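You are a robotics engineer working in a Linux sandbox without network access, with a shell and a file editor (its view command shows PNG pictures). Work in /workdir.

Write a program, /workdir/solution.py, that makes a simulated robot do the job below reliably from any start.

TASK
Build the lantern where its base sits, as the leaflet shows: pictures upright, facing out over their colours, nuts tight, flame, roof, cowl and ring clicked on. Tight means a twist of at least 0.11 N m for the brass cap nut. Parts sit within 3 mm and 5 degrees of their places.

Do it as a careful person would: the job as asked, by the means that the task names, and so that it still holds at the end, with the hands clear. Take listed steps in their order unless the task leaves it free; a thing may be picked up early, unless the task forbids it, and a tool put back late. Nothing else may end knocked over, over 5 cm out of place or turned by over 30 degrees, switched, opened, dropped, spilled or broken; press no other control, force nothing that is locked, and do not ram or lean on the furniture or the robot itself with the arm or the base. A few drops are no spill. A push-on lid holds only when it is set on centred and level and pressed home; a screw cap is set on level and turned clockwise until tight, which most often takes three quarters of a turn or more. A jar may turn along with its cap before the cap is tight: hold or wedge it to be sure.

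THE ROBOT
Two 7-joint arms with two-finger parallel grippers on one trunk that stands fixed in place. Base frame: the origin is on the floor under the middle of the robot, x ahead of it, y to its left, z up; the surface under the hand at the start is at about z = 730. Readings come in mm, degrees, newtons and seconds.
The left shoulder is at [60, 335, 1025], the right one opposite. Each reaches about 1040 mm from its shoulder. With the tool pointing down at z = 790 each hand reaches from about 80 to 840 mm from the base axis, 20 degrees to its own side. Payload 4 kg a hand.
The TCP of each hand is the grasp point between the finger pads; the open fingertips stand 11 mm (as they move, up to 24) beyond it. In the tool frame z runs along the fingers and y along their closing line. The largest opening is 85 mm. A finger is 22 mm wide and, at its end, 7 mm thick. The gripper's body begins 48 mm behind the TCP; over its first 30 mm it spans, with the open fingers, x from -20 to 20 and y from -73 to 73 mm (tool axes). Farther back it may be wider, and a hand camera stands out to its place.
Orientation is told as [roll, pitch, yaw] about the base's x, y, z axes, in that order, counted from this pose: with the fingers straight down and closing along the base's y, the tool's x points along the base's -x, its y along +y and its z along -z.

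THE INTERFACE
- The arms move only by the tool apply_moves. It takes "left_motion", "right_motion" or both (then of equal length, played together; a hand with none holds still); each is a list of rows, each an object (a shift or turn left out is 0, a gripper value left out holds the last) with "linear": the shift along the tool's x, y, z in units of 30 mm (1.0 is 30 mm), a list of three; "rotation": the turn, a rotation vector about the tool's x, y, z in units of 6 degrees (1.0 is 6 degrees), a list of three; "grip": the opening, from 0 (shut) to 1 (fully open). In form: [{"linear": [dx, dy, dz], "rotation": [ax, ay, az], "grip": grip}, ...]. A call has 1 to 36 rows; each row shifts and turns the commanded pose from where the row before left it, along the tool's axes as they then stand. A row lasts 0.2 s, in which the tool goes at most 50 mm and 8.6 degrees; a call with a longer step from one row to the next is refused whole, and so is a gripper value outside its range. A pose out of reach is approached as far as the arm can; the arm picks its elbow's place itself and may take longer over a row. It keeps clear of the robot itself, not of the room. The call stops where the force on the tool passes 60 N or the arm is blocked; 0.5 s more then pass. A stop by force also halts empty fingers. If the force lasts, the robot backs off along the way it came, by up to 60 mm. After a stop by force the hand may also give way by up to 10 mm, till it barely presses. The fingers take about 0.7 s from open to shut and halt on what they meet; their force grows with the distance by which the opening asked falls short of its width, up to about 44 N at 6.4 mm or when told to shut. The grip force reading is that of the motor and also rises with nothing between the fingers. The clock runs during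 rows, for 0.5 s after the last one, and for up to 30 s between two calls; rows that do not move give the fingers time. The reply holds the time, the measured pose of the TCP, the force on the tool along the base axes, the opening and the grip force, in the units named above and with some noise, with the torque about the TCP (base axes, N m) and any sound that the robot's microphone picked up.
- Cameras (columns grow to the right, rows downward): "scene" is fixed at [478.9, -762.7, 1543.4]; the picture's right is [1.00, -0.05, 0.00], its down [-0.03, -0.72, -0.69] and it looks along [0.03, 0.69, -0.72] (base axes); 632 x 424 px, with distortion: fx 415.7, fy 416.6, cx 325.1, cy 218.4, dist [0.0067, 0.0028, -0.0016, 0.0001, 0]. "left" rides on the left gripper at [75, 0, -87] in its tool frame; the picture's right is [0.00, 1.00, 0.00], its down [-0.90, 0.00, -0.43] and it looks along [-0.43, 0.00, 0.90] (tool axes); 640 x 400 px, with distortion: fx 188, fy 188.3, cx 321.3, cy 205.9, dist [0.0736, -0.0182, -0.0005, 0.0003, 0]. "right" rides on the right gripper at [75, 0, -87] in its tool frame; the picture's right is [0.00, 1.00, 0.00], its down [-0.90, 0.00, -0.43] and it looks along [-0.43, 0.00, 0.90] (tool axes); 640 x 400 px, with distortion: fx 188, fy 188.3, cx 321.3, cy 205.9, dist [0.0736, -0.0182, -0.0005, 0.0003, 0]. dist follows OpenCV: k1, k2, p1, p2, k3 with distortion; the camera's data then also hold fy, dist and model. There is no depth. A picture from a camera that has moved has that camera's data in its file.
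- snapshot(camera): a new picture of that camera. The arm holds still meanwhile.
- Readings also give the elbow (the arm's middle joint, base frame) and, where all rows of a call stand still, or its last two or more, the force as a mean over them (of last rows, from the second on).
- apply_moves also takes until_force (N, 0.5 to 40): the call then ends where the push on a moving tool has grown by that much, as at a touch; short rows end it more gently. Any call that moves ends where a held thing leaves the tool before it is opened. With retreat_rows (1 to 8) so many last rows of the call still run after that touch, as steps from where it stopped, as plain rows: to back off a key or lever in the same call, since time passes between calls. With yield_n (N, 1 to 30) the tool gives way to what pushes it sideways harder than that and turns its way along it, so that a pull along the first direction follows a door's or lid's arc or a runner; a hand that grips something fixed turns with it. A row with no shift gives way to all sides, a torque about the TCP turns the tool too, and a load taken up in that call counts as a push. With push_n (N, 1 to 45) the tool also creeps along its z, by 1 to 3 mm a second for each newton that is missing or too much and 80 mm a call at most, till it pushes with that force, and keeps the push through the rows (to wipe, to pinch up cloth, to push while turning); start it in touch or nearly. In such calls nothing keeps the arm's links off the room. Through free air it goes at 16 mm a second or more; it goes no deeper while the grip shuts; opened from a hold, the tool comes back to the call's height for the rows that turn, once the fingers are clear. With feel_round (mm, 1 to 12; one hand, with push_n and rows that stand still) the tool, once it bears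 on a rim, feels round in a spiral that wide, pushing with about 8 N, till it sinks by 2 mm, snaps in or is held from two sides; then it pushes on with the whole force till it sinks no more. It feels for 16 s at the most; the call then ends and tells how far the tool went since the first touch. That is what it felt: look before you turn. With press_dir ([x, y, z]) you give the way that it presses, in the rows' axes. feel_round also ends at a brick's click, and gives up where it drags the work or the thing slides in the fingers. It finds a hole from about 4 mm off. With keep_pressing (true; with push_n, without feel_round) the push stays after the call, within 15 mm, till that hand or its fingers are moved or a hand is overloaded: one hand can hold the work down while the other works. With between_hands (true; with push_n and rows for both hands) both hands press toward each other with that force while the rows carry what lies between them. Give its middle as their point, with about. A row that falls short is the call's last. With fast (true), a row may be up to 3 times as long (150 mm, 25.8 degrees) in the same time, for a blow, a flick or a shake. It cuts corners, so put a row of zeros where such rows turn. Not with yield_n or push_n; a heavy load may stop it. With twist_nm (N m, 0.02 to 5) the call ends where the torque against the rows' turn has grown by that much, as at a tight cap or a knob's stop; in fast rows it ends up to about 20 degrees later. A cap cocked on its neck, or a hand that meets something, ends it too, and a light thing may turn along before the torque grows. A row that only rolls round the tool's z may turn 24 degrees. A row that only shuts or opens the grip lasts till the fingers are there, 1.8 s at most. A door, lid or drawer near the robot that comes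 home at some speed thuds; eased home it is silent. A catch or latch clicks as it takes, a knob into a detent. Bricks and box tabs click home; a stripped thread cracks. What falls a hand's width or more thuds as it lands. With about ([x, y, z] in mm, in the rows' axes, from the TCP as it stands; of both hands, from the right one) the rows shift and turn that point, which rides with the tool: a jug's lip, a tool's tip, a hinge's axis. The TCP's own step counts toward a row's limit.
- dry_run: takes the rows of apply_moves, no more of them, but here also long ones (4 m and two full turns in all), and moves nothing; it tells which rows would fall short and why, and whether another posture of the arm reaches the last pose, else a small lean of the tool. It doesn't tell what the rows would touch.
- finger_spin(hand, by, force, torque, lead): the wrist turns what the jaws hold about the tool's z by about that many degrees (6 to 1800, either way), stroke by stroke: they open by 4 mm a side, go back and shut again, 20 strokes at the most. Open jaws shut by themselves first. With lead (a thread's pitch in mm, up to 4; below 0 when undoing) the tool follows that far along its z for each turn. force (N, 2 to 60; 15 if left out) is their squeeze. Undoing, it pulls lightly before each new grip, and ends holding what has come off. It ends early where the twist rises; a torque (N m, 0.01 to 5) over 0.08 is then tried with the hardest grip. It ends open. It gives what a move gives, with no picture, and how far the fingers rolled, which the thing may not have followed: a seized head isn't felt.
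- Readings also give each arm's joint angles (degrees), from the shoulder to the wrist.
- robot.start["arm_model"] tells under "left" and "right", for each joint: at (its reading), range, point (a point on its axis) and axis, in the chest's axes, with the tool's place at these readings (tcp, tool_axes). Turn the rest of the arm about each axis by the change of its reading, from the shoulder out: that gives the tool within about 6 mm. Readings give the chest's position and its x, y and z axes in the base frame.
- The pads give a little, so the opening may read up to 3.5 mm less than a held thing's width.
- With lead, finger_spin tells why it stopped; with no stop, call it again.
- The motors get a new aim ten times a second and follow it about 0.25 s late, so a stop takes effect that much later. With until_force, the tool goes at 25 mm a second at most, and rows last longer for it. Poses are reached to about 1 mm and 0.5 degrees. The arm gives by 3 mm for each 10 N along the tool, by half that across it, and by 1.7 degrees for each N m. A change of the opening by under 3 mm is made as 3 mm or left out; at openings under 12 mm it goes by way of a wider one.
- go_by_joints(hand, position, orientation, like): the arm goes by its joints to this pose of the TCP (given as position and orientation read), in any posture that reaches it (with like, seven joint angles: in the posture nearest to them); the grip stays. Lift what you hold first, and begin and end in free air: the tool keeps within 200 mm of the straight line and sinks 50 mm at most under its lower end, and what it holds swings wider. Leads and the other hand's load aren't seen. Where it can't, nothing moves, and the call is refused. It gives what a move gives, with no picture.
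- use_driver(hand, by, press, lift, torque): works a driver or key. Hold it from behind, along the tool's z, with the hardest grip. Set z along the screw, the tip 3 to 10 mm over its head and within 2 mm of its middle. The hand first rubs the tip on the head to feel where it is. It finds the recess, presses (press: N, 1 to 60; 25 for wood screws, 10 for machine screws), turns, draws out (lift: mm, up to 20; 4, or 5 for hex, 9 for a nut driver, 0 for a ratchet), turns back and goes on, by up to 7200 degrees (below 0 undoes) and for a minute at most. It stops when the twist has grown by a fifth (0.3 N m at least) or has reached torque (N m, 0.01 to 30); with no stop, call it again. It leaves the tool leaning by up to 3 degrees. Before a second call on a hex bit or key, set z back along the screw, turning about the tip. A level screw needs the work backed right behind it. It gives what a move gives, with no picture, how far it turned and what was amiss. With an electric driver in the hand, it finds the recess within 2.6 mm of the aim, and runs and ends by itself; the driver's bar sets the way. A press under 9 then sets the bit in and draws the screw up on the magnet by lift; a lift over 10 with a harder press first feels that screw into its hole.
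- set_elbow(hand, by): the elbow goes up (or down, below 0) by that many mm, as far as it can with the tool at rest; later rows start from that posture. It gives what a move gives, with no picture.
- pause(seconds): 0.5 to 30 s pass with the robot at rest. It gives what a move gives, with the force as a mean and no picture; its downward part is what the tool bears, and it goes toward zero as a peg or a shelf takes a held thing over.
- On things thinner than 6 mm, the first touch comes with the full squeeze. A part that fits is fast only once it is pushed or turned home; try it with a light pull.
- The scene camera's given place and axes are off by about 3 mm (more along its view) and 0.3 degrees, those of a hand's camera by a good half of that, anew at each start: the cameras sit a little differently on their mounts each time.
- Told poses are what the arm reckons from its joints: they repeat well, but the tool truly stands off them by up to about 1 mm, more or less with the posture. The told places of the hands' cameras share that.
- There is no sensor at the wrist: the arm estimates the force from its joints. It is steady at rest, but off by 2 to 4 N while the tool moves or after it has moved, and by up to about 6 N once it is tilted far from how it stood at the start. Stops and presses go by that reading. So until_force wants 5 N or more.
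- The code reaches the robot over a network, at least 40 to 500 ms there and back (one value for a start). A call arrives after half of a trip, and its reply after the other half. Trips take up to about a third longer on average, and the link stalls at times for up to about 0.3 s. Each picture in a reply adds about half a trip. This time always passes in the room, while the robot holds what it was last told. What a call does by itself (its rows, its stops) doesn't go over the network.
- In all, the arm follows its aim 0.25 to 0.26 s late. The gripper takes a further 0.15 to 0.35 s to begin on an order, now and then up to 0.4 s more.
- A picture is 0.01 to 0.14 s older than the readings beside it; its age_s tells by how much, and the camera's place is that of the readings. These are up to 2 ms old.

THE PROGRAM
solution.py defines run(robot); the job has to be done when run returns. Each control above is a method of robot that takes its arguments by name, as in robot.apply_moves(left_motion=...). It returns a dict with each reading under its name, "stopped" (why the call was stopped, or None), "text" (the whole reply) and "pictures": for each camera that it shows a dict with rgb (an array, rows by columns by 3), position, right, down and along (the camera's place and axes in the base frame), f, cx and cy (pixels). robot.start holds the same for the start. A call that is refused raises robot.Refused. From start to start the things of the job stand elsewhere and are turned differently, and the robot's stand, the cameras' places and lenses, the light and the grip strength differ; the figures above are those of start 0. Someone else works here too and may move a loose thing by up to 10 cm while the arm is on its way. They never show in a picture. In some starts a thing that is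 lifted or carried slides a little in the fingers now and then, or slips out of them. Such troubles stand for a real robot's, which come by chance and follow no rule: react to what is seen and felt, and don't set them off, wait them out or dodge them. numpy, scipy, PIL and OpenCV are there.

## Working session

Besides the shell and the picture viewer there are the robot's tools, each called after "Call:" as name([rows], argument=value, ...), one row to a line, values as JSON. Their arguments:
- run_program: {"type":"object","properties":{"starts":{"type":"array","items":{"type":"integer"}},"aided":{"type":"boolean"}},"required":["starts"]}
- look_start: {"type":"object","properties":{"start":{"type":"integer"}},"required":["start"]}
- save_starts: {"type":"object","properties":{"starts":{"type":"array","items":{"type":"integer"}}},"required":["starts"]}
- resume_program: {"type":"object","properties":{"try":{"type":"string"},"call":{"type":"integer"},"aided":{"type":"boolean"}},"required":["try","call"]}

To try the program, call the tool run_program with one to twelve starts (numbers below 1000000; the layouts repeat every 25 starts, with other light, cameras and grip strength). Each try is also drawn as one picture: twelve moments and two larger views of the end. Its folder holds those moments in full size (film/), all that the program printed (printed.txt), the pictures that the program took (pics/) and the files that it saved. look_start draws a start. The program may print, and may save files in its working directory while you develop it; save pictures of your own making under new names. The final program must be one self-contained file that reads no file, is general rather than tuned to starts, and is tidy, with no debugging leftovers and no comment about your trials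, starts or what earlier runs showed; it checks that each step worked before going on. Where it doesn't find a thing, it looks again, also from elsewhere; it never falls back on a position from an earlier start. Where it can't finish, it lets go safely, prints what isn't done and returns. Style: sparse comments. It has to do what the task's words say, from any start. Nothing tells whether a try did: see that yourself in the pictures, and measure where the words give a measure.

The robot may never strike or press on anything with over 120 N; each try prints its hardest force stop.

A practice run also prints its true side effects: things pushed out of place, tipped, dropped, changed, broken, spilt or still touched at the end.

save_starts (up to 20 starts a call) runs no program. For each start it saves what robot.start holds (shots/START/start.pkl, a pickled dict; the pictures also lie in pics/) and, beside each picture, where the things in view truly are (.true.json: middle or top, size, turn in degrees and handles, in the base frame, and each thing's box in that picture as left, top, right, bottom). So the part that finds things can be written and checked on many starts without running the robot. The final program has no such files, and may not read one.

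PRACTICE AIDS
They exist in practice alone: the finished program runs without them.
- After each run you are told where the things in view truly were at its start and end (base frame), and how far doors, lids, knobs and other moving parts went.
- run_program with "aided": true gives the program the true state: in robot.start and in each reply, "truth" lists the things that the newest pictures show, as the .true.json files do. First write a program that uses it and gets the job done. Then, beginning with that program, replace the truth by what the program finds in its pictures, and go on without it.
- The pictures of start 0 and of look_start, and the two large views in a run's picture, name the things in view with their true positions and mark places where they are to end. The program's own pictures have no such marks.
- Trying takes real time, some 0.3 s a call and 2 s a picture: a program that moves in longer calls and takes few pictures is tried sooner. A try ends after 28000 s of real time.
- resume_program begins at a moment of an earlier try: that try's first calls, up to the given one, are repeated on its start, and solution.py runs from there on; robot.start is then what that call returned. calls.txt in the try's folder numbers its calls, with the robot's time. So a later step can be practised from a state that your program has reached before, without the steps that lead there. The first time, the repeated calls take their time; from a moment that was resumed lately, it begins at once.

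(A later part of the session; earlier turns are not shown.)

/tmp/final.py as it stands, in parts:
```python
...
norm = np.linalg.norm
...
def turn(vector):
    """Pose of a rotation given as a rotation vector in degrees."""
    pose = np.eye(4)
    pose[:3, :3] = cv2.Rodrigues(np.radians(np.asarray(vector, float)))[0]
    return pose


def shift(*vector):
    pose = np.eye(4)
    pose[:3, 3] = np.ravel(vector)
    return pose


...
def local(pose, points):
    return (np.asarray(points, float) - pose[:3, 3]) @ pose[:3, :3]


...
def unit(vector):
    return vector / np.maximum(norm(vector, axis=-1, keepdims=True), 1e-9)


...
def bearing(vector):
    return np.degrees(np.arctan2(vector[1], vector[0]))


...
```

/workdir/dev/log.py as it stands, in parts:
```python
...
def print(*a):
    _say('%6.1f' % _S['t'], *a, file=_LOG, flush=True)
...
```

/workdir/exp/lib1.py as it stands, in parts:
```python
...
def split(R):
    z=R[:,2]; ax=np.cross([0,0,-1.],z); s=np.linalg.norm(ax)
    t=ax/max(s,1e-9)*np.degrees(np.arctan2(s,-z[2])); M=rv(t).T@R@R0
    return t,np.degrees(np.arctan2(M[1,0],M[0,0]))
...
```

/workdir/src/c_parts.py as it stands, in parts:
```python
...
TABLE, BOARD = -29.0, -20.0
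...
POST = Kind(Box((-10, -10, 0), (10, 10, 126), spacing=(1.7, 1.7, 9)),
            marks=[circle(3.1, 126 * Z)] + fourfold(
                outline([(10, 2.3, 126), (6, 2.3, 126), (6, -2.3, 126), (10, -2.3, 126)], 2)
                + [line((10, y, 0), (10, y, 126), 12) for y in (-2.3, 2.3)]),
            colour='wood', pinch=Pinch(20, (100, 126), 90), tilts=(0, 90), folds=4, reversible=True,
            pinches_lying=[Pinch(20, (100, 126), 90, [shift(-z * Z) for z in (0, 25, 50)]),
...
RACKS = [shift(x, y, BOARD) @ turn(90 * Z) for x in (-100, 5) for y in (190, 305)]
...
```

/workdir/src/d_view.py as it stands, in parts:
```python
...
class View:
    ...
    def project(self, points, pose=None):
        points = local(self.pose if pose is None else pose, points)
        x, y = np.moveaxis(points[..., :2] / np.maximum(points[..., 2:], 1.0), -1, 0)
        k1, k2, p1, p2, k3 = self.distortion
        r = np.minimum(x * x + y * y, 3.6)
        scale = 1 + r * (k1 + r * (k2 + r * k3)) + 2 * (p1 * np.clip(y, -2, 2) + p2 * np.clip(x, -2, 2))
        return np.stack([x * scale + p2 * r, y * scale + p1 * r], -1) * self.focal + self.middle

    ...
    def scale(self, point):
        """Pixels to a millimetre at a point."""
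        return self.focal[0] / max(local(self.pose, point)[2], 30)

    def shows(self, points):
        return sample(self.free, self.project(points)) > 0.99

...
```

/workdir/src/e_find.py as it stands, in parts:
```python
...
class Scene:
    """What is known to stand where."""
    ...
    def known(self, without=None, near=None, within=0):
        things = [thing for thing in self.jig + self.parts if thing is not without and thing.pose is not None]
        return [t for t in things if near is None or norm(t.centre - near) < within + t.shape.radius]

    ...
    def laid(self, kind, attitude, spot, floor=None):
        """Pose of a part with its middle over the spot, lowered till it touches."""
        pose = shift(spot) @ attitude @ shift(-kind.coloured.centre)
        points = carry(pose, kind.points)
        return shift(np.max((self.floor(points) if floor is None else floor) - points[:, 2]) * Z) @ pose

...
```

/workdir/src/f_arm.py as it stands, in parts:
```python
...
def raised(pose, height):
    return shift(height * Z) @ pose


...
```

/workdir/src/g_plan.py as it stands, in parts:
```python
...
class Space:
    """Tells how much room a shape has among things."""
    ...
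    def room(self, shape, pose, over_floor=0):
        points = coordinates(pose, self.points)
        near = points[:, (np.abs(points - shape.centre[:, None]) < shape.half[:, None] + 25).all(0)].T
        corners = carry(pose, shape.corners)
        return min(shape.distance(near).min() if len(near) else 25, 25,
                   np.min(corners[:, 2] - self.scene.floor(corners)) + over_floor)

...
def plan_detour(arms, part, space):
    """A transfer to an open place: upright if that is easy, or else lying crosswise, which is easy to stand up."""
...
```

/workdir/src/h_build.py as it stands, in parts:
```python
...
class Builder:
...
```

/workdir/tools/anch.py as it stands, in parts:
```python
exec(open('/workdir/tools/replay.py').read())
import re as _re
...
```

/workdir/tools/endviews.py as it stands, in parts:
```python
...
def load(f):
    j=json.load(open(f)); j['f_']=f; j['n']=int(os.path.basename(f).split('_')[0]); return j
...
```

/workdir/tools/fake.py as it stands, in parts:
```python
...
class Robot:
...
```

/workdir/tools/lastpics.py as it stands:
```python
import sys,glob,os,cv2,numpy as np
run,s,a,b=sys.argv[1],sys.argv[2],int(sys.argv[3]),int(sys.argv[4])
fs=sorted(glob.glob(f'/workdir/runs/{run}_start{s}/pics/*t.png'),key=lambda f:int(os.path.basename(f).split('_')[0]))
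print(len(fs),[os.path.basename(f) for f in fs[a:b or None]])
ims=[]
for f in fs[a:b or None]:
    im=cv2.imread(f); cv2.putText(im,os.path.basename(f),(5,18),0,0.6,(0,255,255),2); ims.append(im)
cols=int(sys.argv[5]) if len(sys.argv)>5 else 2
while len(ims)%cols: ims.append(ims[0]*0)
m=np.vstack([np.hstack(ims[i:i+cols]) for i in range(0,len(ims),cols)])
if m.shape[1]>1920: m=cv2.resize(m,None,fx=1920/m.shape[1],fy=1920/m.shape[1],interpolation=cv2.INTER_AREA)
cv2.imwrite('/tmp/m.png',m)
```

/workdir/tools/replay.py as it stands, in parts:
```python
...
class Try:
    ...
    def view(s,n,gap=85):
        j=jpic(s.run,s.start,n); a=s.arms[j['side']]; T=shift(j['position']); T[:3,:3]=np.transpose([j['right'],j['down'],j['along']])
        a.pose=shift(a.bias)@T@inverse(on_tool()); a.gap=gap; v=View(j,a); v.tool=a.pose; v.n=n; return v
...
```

View /tmp/m.png

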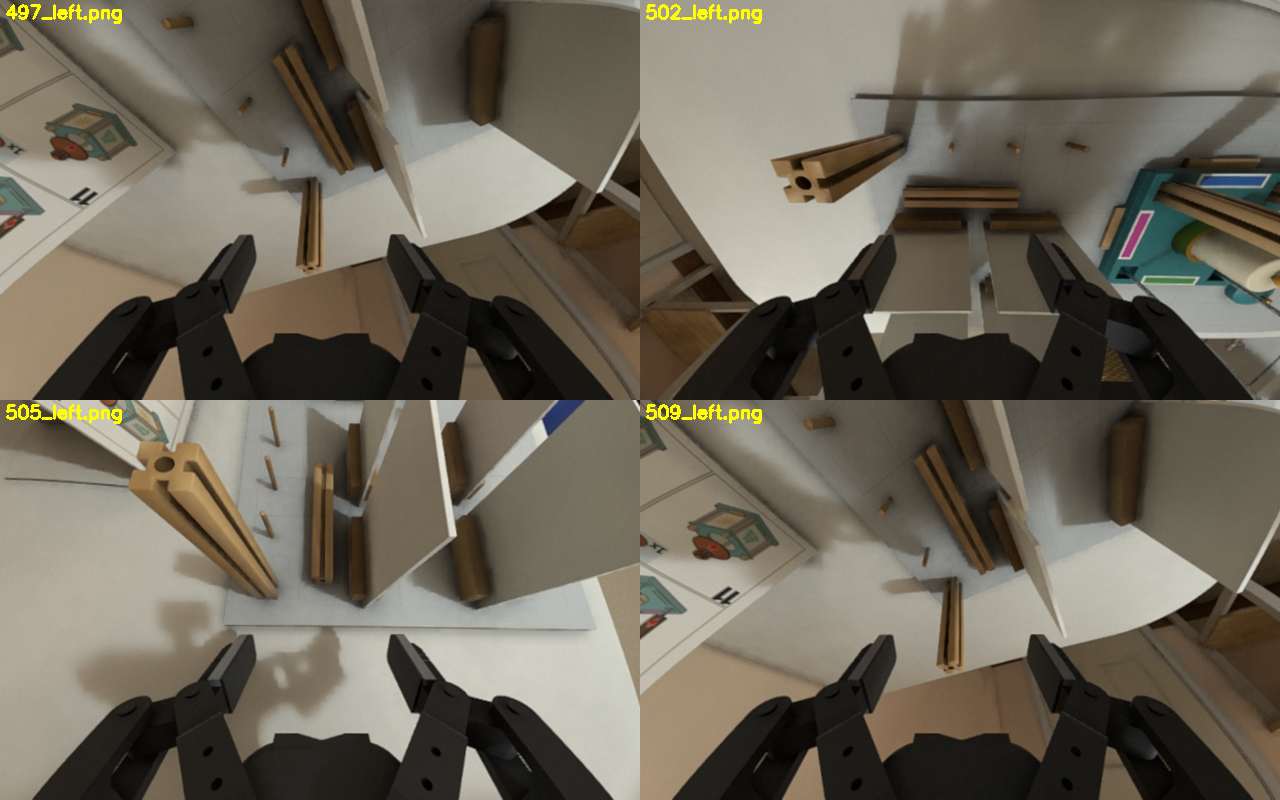

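```bash
cd /workdir && grep -n "finger_spin" runs/030_start922/calls.txt; python - <<'E'
import glob,os,json
fs=sorted(glob.glob('/workdir/runs/030_start922/pics/*t.json'),key=lambda f:int(os.path.basename(f).split('_')[0]))
print(len(fs), list(json.load(open(fs[-1])).keys()))
snaps=[l.split() for l in open('/workdir/runs/030_start922/calls.txt') if 'snapshot' in l]
fs=[f for f in fs if not os.path.basename(f).startswith('000')]
print(len(fs),len(snaps))
for i,(f,s) in enumerate(zip(fs,snaps)):
    if 1480<float(s[1])<1800: j=json.load(open(f)); print(i+2,os.path.basename(f),s[:2],[round(x) for x in j['position']],[round(x,2) for x in j['along']])
E
```

```text
736:736 1326.7 s finger_spin
737:737 1398.8 s finger_spin
738:738 1464.8 s finger_spin
406 ['position', 'right', 'down', 'along', 'f', 'cx', 'cy', 'fy', 'dist', 'model', 'age_s']
404 404
141 805_right.json ['749', '1485.1'] [436, 12, 834] [0.62, -0.36, -0.7]
142 808_right.json ['752', '1488.0'] [501, -24, 864] [0.21, -0.37, -0.9]
143 813_left.json ['757', '1498.6'] [543, -77, 909] [-0.18, 0.21, -0.96]
144 827_left.json ['771', '1520.9'] [478, -29, 905] [0.62, 0.36, -0.7]
145 830_left.json ['774', '1523.7'] [461, 32, 905] [0.71, 0.01, -0.7]
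146 833_left.json ['777', '1529.2'] [584, -57, 990] [0.0, 0.71, -0.7]
147 836_left.json ['780', '1545.8'] [458, 401, 824] [-0.36, 0.62, -0.7]
148 839_left.json ['783', '1550.3'] [485, 506, 824] [-0.62, -0.36, -0.7]
149 843_left.json ['786', '1554.9'] [397, 505, 846] [0.36, -0.61, -0.7]
150 846_left.json ['789', '1566.8'] [470, 110, 1024] [-0.0, 0.43, -0.9]
151 849_left.json ['792', '1569.3'] [460, 276, 1036] [0.0, 0.27, -0.96]
152 852_left.json ['795', '1572.0'] [585, 432, 1041] [-0.09, 0.16, -0.98]
153 855_left.json ['798', '1575.7'] [742, 316, 1060] [0.08, 0.0, -1.0]
154 858_left.json ['801', '1578.4'] [751, 136, 1062] [0.17, -0.0, -0.99]
155 861_left.json ['804', '1581.5'] [528, 126, 1067] [-0.27, 0.0, -0.96]
156 864_left.json ['807', '1584.4'] [702, 126, 1080] [0.08, 0.0, -1.0]
157 869_right.json ['812', '1593.6'] [750, -55, 1055] [0.17, 0.0, -0.99]
158 872_right.json ['815', '1597.1'] [729, -375, 1028] [-0.09, 0.0, -1.0]
159 875_right.json ['818', '1599.6'] [586, -374, 1019] [-0.26, 0.0, -0.96]
160 878_right.json ['821', '1603.7'] [470, -149, 1008] [0.0, -0.43, -0.91]
161 881_right.json ['824', '1606.4'] [470, 21, 1018] [0.0, -0.43, -0.9]
162 884_right.json ['827', '1610.5'] [528, 25, 1070] [-0.26, 0.0, -0.96]
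163 887_right.json ['830', '1613.4'] [701, 25, 1084] [0.08, -0.0, -1.0]
164 892_left.json ['835', '1628.4'] [520, 170, 1014] [-0.0, 0.43, -0.9]
165 895_left.json ['838', '1630.9'] [510, 336, 1026] [0.0, 0.27, -0.96]
166 898_left.json ['841', '1633.7'] [635, 492, 1030] [-0.09, 0.16, -0.98]
167 902_left.json ['844', '1637.4'] [792, 376, 1050] [0.08, 0.0, -1.0]
168 905_left.json ['847', '1640.0'] [802, 196, 1052] [0.16, -0.0, -0.99]
169 908_left.json ['850', '1643.2'] [579, 186, 1056] [-0.27, 0.0, -0.96]
170 911_left.json ['853', '1646.0'] [752, 186, 1070] [0.08, -0.0, -1.0]
171 916_right.json ['858', '1655.7'] [800, 5, 1045] [0.17, -0.0, -0.99]
172 919_right.json ['861', '1659.2'] [779, -316, 1018] [-0.1, 0.0, -1.0]
173 922_right.json ['864', '1661.7'] [637, -315, 1010] [-0.26, 0.0, -0.96]
174 925_right.json ['867', '1665.8'] [520, -90, 998] [-0.0, -0.43, -0.9]
175 928_right.json ['870', '1668.5'] [520, 80, 1008] [-0.0, -0.43, -0.9]
176 931_right.json ['873', '1672.6'] [578, 85, 1060] [-0.27, -0.0, -0.96]
177 934_right.json ['876', '1675.5'] [751, 85, 1073] [0.08, -0.0, -1.0]
178 939_left.json ['881', '1691.3'] [560, 36, 908] [-0.08, -0.05, -1.0]
179 942_left.json ['884', '1694.7'] [480, 58, 921] [0.25, -0.0, -0.97]
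180 945_left.json ['887', '1699.3'] [541, 162, 920] [0.12, -0.22, -0.97]
181 948_left.json ['890', '1708.8'] [470, 110, 1024] [0.0, 0.43, -0.9]
182 951_left.json ['893', '1711.3'] [460, 277, 1036] [-0.0, 0.27, -0.96]
183 954_left.json ['896', '1714.0'] [585, 432, 1040] [-0.09, 0.16, -0.98]
184 957_left.json ['899', '1717.7'] [741, 316, 1061] [0.08, -0.0, -1.0]
185 960_left.json ['902', '1720.4'] [752, 136, 1061] [0.17, 0.0, -0.99]
186 963_left.json ['905', '1723.5'] [530, 126, 1066] [-0.27, 0.0, -0.96]
187 967_left.json ['908', '1726.4'] [702, 126, 1080] [0.08, 0.0, -1.0]
188 973_right.json ['914', '1746.5'] [750, -54, 1055] [0.17, 0.0, -0.99]
189 976_right.json ['917', '1750.0'] [729, -375, 1028] [-0.1, 0.0, -1.0]
190 979_right.json ['920', '1752.5'] [586, -374, 1019] [-0.27, 0.0, -0.96]
191 982_right.json ['923', '1756.6'] [470, -149, 1008] [0.0, -0.43, -0.9]
192 985_right.json ['926', '1759.3'] [470, 21, 1018] [-0.0, -0.43, -0.9]
193 988_right.json ['929', '1763.4'] [528, 25, 1070] [-0.27, 0.0, -0.96]
194 991_right.json ['932', '1766.3'] [701, 25, 1084] [0.08, -0.0, -1.0]
195 996_left.json ['937', '1780.8'] [520, 170, 1016] [0.0, 0.43, -0.9]
196 999_left.json ['940', '1783.3'] [509, 336, 1028] [0.0, 0.27, -0.96]
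197 1002_left.json ['943', '1786.0'] [635, 491, 1034] [-0.08, 0.16, -0.98]
198 1005_left.json ['946', '1789.8'] [790, 375, 1054] [0.08, 0.0, -1.0]
199 1008_left.json ['949', '1792.5'] [801, 195, 1054] [0.17, 0.0, -0.99]
200 1011_left.json ['952', '1795.6'] [578, 185, 1058] [-0.26, 0.0, -0.96]
201 1014_left.json ['955', '1798.5'] [751, 186, 1073] [0.08, 0.0, -1.0]
```

View /workdir/runs/030_start922/film.png

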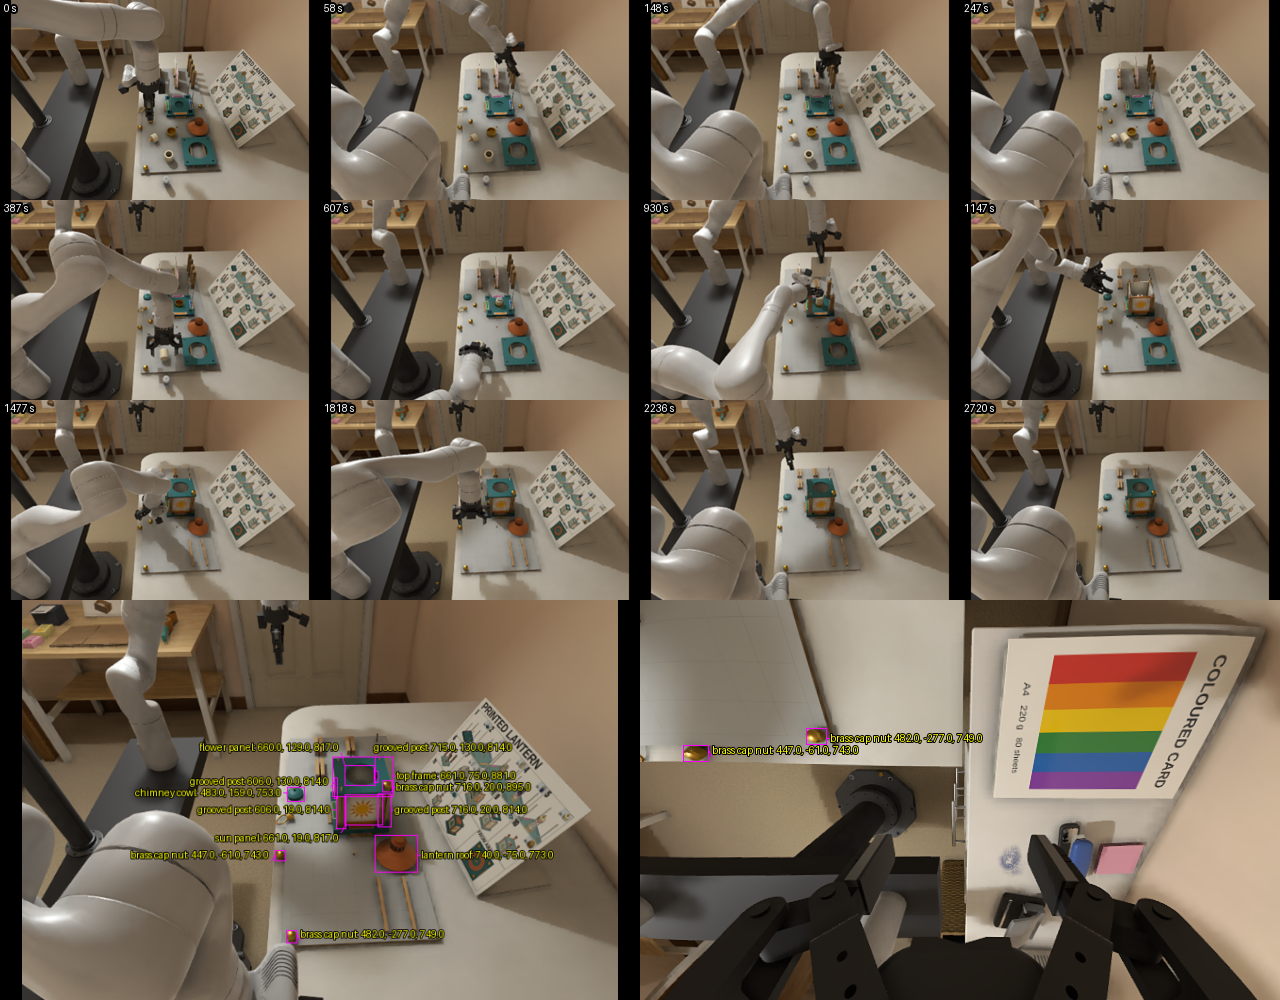

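```bash
cd /workdir && sed -n 757,772p runs/030_start922/calls.txt; python tools/lastpics.py 030 922 141 147
```

```text
757 1498.6 s snapshot
758 1499.7 s apply_moves
759 1501.3 s apply_moves
760 1502.3 s apply_moves
761 1503.3 s apply_moves
762 1504.3 s apply_moves
763 1505.7 s apply_moves
764 1507.3 s apply_moves
765 1507.5 s dry_run
766 1509.7 s apply_moves
767 1509.8 s dry_run
768 1514.0 s apply_moves
769 1514.5 s dry_run
770 1520.7 s apply_moves
771 1520.9 s snapshot
772 1521.4 s dry_run
406 ['805_right.png', '808_right.png', '813_left.png', '827_left.png', '830_left.png', '833_left.png']
```

View /tmp/m.png

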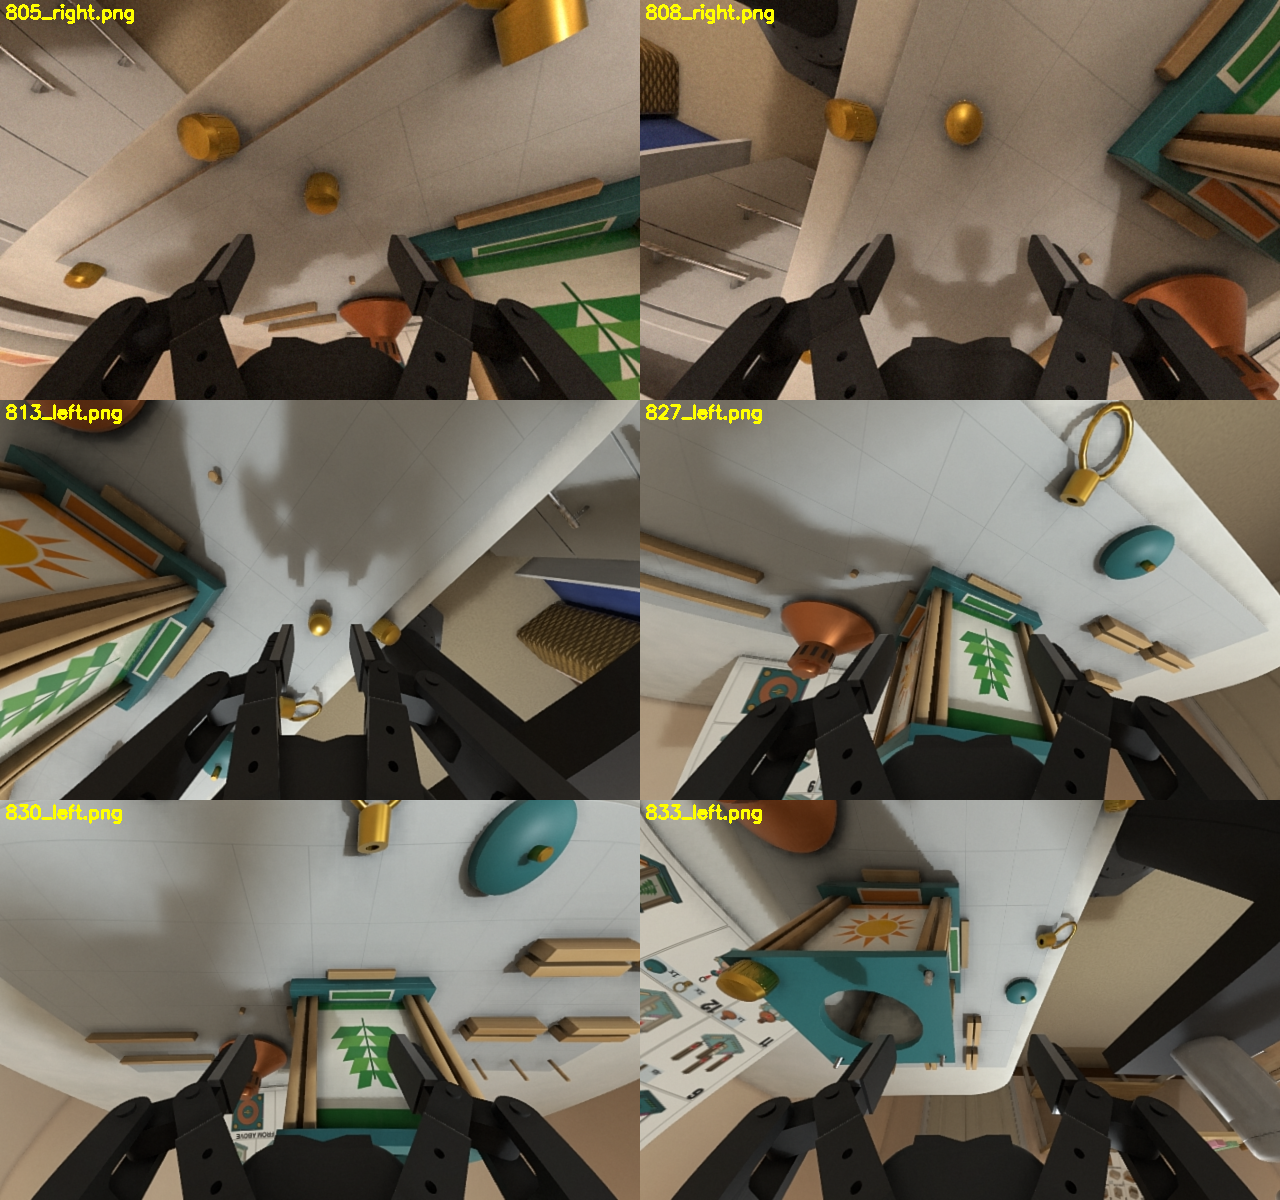

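```bash
cd /workdir && python - <<'E'
import cv2,numpy as np
ns=['858_left','864_left','869_right','887_right','905_left','916_right']
ims=[]
for n in ns:
    im=cv2.imread(f'/workdir/runs/030_start922/pics/{n}.png'); cv2.putText(im,n,(5,18),0,0.6,(0,255,255),2); ims.append(im)
cv2.imwrite('/tmp/m.png',np.vstack([np.hstack(ims[i:i+2]) for i in range(0,6,2)]))
E
```

```text
(no output)
```

View /tmp/m.png

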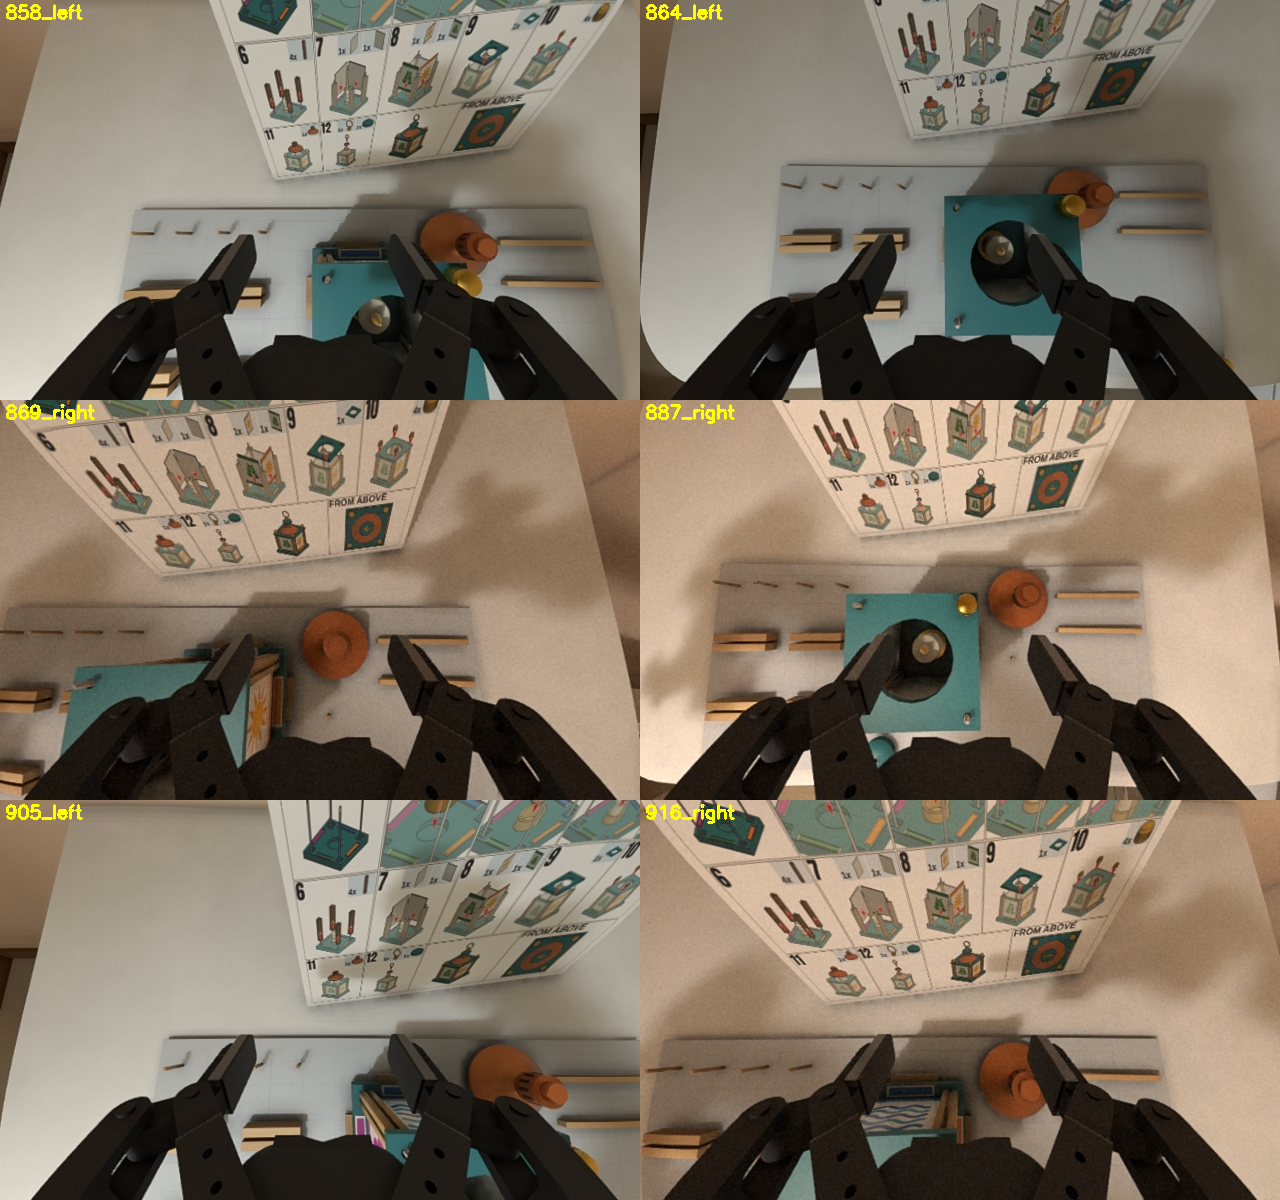

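```bash
cd /workdir && cat > /tmp/inside.py <<'E'
exec(open('/workdir/tools/replay.py').read())
T=Try(30,922)
c=T.site[:3,3]+(0,0,122)
out=[]
for n in [n for n in T.ns if 827<=n<=945]:
    v=T.view(n)
    d=unit(v.eye-c)
    if d[2]>0.6 and v.shows(c[None])[0]:
        u=v.project(c); s=200/(2*55*v.scale(c)); M=np.array([[s,0,100-s*u[0]],[0,s,100-s*u[1]]])
        im=cv2.warpAffine(np.clip(v.rgb,0,255).astype(np.uint8),M,(200,200),flags=cv2.INTER_CUBIC)
        im=(255*(im/255.)**0.45).astype(np.uint8)[...,::-1].copy(); cv2.putText(im,str(n),(3,14),0,0.5,(0,255,255),1); out.append(im)
print(len(out))
while len(out)%5: out.append(out[0]*0)
cv2.imwrite('/tmp/m.png',np.vstack([np.hstack(out[i:i+5]) for i in range(0,len(out),5)]))
E
OMP_NUM_THREADS=2 python /tmp/inside.py; cat tools/slips.py | head -30
```

```text
6
import re,glob,sys,numpy as np
for run in sys.argv[1:]:
  for f in sorted(glob.glob(f'/workdir/runs/0{run}_start*/log.txt')):
    grip=None
    for l in open(f):
        m=re.match(r' *([\d.]+) +[lr] (\w+) (\w+) (\{.*?\})? *\[(.*?)\]',l)
        if m:
            last=(float(m[1]),m[2],np.array(m[5].split(),float),'left the tool' in l)
            if m[2]=='pick': grip=last
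        if 'slipped out' in l: print(f.split('start')[1].split('/')[0],int(last[0]),l.split('the ')[1].split(' slipped')[0],'in',last[1],'after %.0fs'%(last[0]-grip[0]),np.round(last[2]-grip[2]),last[3])
```

View /tmp/m.png

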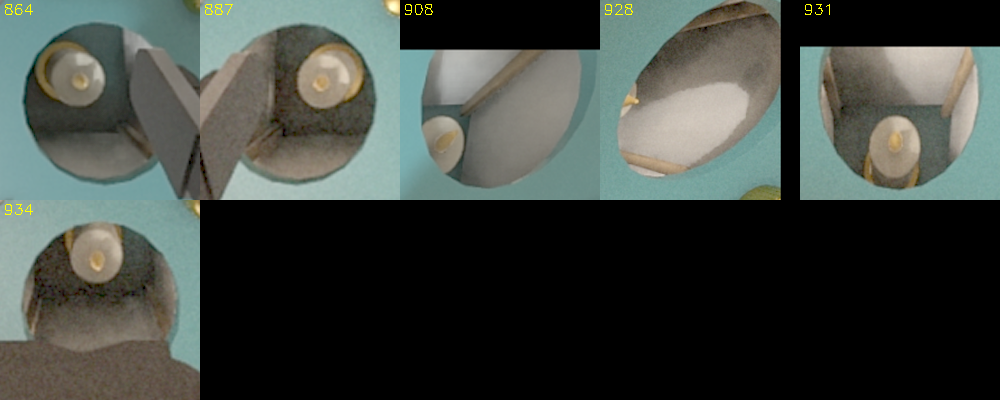

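```bash
cd /workdir && python - <<'E'
import cv2,numpy as np,glob,os,json
fs=sorted(glob.glob('/workdir/runs/030_start922/pics/*t.json'),key=lambda f:int(os.path.basename(f).split('_')[0]))
J={os.path.basename(f)[:-5]:json.load(open(f)) for f in fs}
early=list(J)[:22]
ims=[]
for n in ['846_left','849_left','881_right']:
    e=min(early,key=lambda k:np.linalg.norm(np.subtract(J[k]['position'],J[n]['position'])))
    for k in e,n:
        im=cv2.imread(f'/workdir/runs/030_start922/pics/{k}.png'); cv2.putText(im,k,(5,18),0,0.6,(0,255,255),2); ims.append(im)
cv2.imwrite('/tmp/m.png',np.vstack([np.hstack(ims[i:i+2]) for i in range(0,6,2)]))
E
python tools/slips.py 18 21 23 27 29 | awk '{print}' | head -70
```

```text
300 384 battery in lift after 2s [ 0.  0. 46.] True
300 847 post in lift after 2s [ 0.  0. 46.] True
300 2318 cap nut in lift after 2s [ 0.  0. 45.] True
301 1485 post in move after 4s [-44. -80. 187.] True
301 1544 post in lift after 2s [-1. -0. 44.] True
311 355 battery in lift after 2s [ 0.  1. 46.] True
320 2152 roof in move after 3s [ -1.  -0. 141.] True
321 616 post in move after 4s [ -24. -121.  186.] True
324 2475 ring in move after 3s [ -1.   1. 178.] True
403 227 cap nut in lift after 2s [-0.  1. 45.] True
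403 994 post in move after 5s [ -41. -144.  186.] True
404 2120 cap nut in lift after 1s [ 1. -0. 44.] True
404 2164 cap nut in lift after 2s [-0.  0. 45.] True
406 2560 ring in lift after 2s [-0.  0. 45.] True
409 381 battery in lift after 2s [ 0.  0. 42.] True
412 2018 cap nut in move after 7s [48. -6. 45.] True
412 2111 cap nut in move after 4s [  2.  10. 185.] True
601 1956 cap nut in lift after 2s [-1.  0. 43.] True
601 2655 cowl in lift after 2s [-0. -0. 45.] True
614 557 post in lift after 2s [ 0. -0. 45.] True
614 630 post in lift after 2s [-0. -0. 44.] True
614 1156 cap nut in lift after 1s [ 1. -0. 38.] True
615 255 candle cup in lift after 1s [-0. -0. 38.] True
624 2457 roof in lift after 2s [-1.  0. 38.] True
624 2714 ring in move after 8s [ -74. -342.  233.] True
800 2989 cap nut in put_down after 11s [-5. -6. 12.] False
801 849 post in move after 5s [ -85. -181.  187.] True
801 2662 ring in move after 3s [  0.   1. 166.] True
809 1968 cap nut in lift after 2s [-1. -0. 40.] True
800 204 candle cup in lift after 1s [ 0.  0. 36.] True
805 1604 cap nut in move after 4s [  0.   1. 178.] True
805 1802 cap nut in move after 6s [110. 167. 189.] True
805 2323 ring in move after 6s [-23. 239. 167.] True
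807 198 candle cup in move after 2s [ 0. -1. 52.] True
807 1796 ring in move after 5s [ 40. 158. 206.] True
809 2041 ring in lift after 2s [ 0. -0. 44.] True
809 2113 ring in move after 10s [-1.  0. 80.] True
819 489 battery in lift after 2s [ 0.  0. 36.] True
822 1453 cap nut in lift after 1s [-0.  0. 35.] True
```

View /tmp/m.png

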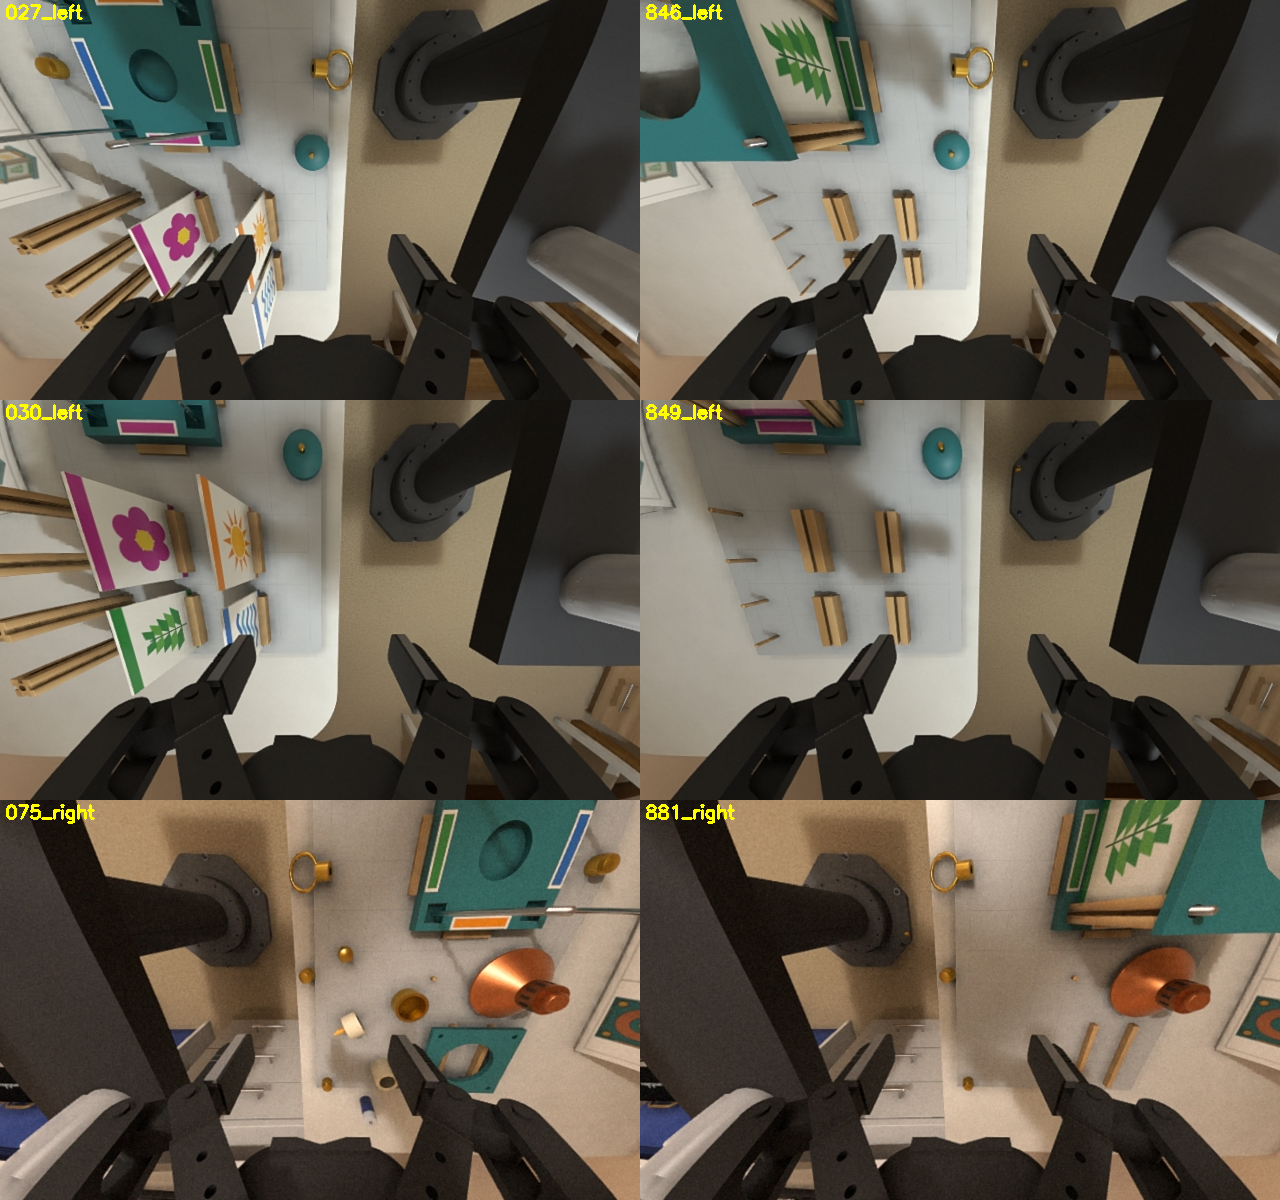

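```bash
cd /workdir && nproc && sed -n 40,135p src/a_geometry.py | grep -n "^def \|^class " ; grep -n "class Shape" -A32 src/a_geometry.py; grep -n "snapshot" runs/030_start915/calls.txt | sed -n 72,86p
```

```text
2
1:def carry(pose, points):
5:def local(pose, points):
9:def carry_all(poses, points):
13:def coordinates(pose, points):
18:def rotation_vector(pose):
22:def nudge(step):
26:def combined(*families):
31:def apart(a, b):
37:def unit(vector):
41:def angle(a, b):
45:def swing(a, b):
53:def bearing(vector):
57:def towards(degrees):
61:def multiples(low, high, step):
65:def spaced(a, b, step):
74:def join(pieces):
79:def line(a, b, step=2.5):
85:def circle(radius, centre, step=2.5):
91:class Box:
253:class Shape:
254-    """Union of solids, with further edges that show on their faces."""
255-
256-    def __init__(self, *solids, marks=()):
257-        self.solids, self.marks = solids, join(marks)
258-        self.hulls = [hull for solid in solids for hull in solid.hulls]
259-        self.corners = np.vstack(self.hulls)
260-        self.half = np.ptp(self.corners, axis=0) / 2
261-        self.centre = self.corners.min(0) + self.half
262-        self.radius = norm(self.corners - self.centre, axis=1).max()
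263-
264-    def distance(self, points):
265-        return np.min([solid.distance(points) for solid in self.solids], 0)
266-
267-    def contour(self, eye):
268-        return join([solid.contour(eye) for solid in self.solids] + [self.marks])
269-
270-    @functools.cached_property
271-    def points(self):
272-        return np.vstack([solid.surface(5 if self.radius < 150 else 14) for solid in self.solids])
273-
274-    def hides(self, eye, points, margin):
275-        """Which sight lines from the points to the eye come nearer to the shape than `margin`."""
276-        span, ways = norm(eye - points, axis=1), unit(eye - points)
277-        closest = np.sum((self.centre - points) * ways, 1)
278-        miss = norm(points + closest[:, None] * ways - self.centre, axis=1)
279-        chord = np.sqrt(np.maximum((self.radius + 3) ** 2 - miss ** 2, 0))
280-        gone, end = np.maximum(closest - chord, 1.0), np.minimum(closest + chord, span)
281-        hidden = np.zeros(len(points), bool)
282-        for _ in range(60):
283-            live = np.flatnonzero(~hidden & (gone < end))
284-            if not len(live):
285-                break
347:347 628.3 s snapshot
348:348 628.5 s snapshot
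359:359 651.8 s snapshot
360:360 652.0 s snapshot
365:365 660.0 s snapshot
379:379 681.7 s snapshot
383:383 691.0 s snapshot
386:386 693.4 s snapshot
389:389 726.9 s snapshot
392:392 731.3 s snapshot
395:395 736.5 s snapshot
400:400 753.0 s snapshot
403:403 758.7 s snapshot
406:406 763.1 s snapshot
411:411 779.5 s snapshot
```

```bash
cd /workdir && cat > tools/mcpost.py <<'E'
"""Random flat poses of a fallen post: which offer a grip?"""
exec(open('/workdir/tools/dev.py').read())
import fake,time,multiprocessing as mp
def setup(k,y0=0):
    r=fake.Robot(8); b=Builder(r); site=shift(660,-25+y0,759); sc=b.scene=Scene(site)
    for p,i in zip([p for p in sc.parts if p.mark],(2,1,0,3)): p.pose=site@RACKS[i]
    for p in sc.parts[:4+k]: p.pose=p.seat
    sc.parts[-3].pose=site@shift(80,-150,BOARD)
    for a in b.arms: a.aim=a.rest
    return b,sc.parts[4+k]
def case(seed):
    g=np.random.default_rng(seed); k=int(g.integers(4)); b,p=setup(k,g.choice([0,0,0,50,-50,100,-100])); sp=Space(b.scene,b.scene.known(p))
    while True:
        a,c=p.pose[:3,3],p.seat[:3,3]; spot=a+(c-a)*g.uniform(0,0.7)+np.r_[g.normal(0,60,2),0]
        pose=b.scene.laid(POST,turn(g.uniform(0,360)*Z)@turn(90*X),spot)
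        if pose[2,3]<752 and sp.room(POST,raised(pose,1.5))>0.5: break
    p.pose=pose; p.detours=1
    return b,p,sp
def cost(b,p,sp):
    pose=p.pose; out=[]
    for p.pose in pose@p.shape.flips:
        t=plan_detour(b.arms,p,sp); out.append(t.cost if t else np.inf)
    p.pose=pose; return min(out)
def job(seed):
    b,p,sp=case(seed); t0=time.process_time(); c=cost(b,p,sp)
    return seed,c,local(b.scene.site,p.centre),bearing(p.pose[:3,2])%180,time.process_time()-t0
if __name__=='__main__' and 'NOMAIN' not in globals():
    R=mp.Pool(os.cpu_count()).map(job,range(int(sys.argv[1])),1)
    bad=[r for r in R if r[1]==np.inf]
    print(len(bad),'of',len(R),'unreachable; cpu',np.mean([r[4] for r in R]))
    for r in bad: print(r[0],r[2].round(),round(r[3]),'cpu %.1f'%r[4])
    pickle.dump([r[0] for r in bad],open('/tmp/bad.pkl','wb'))
E
OMP_NUM_THREADS=1 timeout 550 python tools/mcpost.py 80
```

```text
29 of 80 unreachable; cpu 2.6087137521375006
1 [ 54. 202. -10.] 108 cpu 3.8
4 [ 55. 244. -10.] 65 cpu 4.0
6 [ 85. 250. -10.] 157 cpu 2.3
9 [-36. 251. -10.] 92 cpu 4.9
11 [ 68. 216. -10.] 123 cpu 3.0
13 [ 65. 172. -10.] 118 cpu 2.9
14 [241.  18. -19.] 143 cpu 2.0
15 [-42. 269. -10.] 110 cpu 4.6
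18 [241. 303. -19.] 69 cpu 1.4
19 [ 71. 192. -10.] 107 cpu 3.0
22 [ 49. 217. -10.] 109 cpu 3.0
27 [125. 116. -10.] 92 cpu 2.4
34 [227.  56. -19.] 84 cpu 1.2
35 [ 42. 230. -10.] 80 cpu 4.6
37 [132.  -8. -10.] 92 cpu 1.9
43 [ 60. 210. -10.] 121 cpu 3.0
44 [ 24. 116. -10.] 155 cpu 3.3
46 [118. 138. -10.] 89 cpu 2.7
56 [207. 266. -19.] 106 cpu 1.5
57 [ 24. 108. -10.] 15 cpu 3.1
61 [146. 151. -10.] 86 cpu 1.8
65 [270.   2. -19.] 16 cpu 1.6
68 [116. 121. -10.] 81 cpu 2.5
69 [243.  18. -19.] 82 cpu 1.2
70 [ 91. 312. -10.] 151 cpu 2.5
71 [-41. 223. -10.] 84 cpu 5.8
73 [ 44. 293. -10.] 102 cpu 3.7
77 [242. -23. -19.] 25 cpu 1.9
78 [125. 172. -10.] 63 cpu 2.8
```

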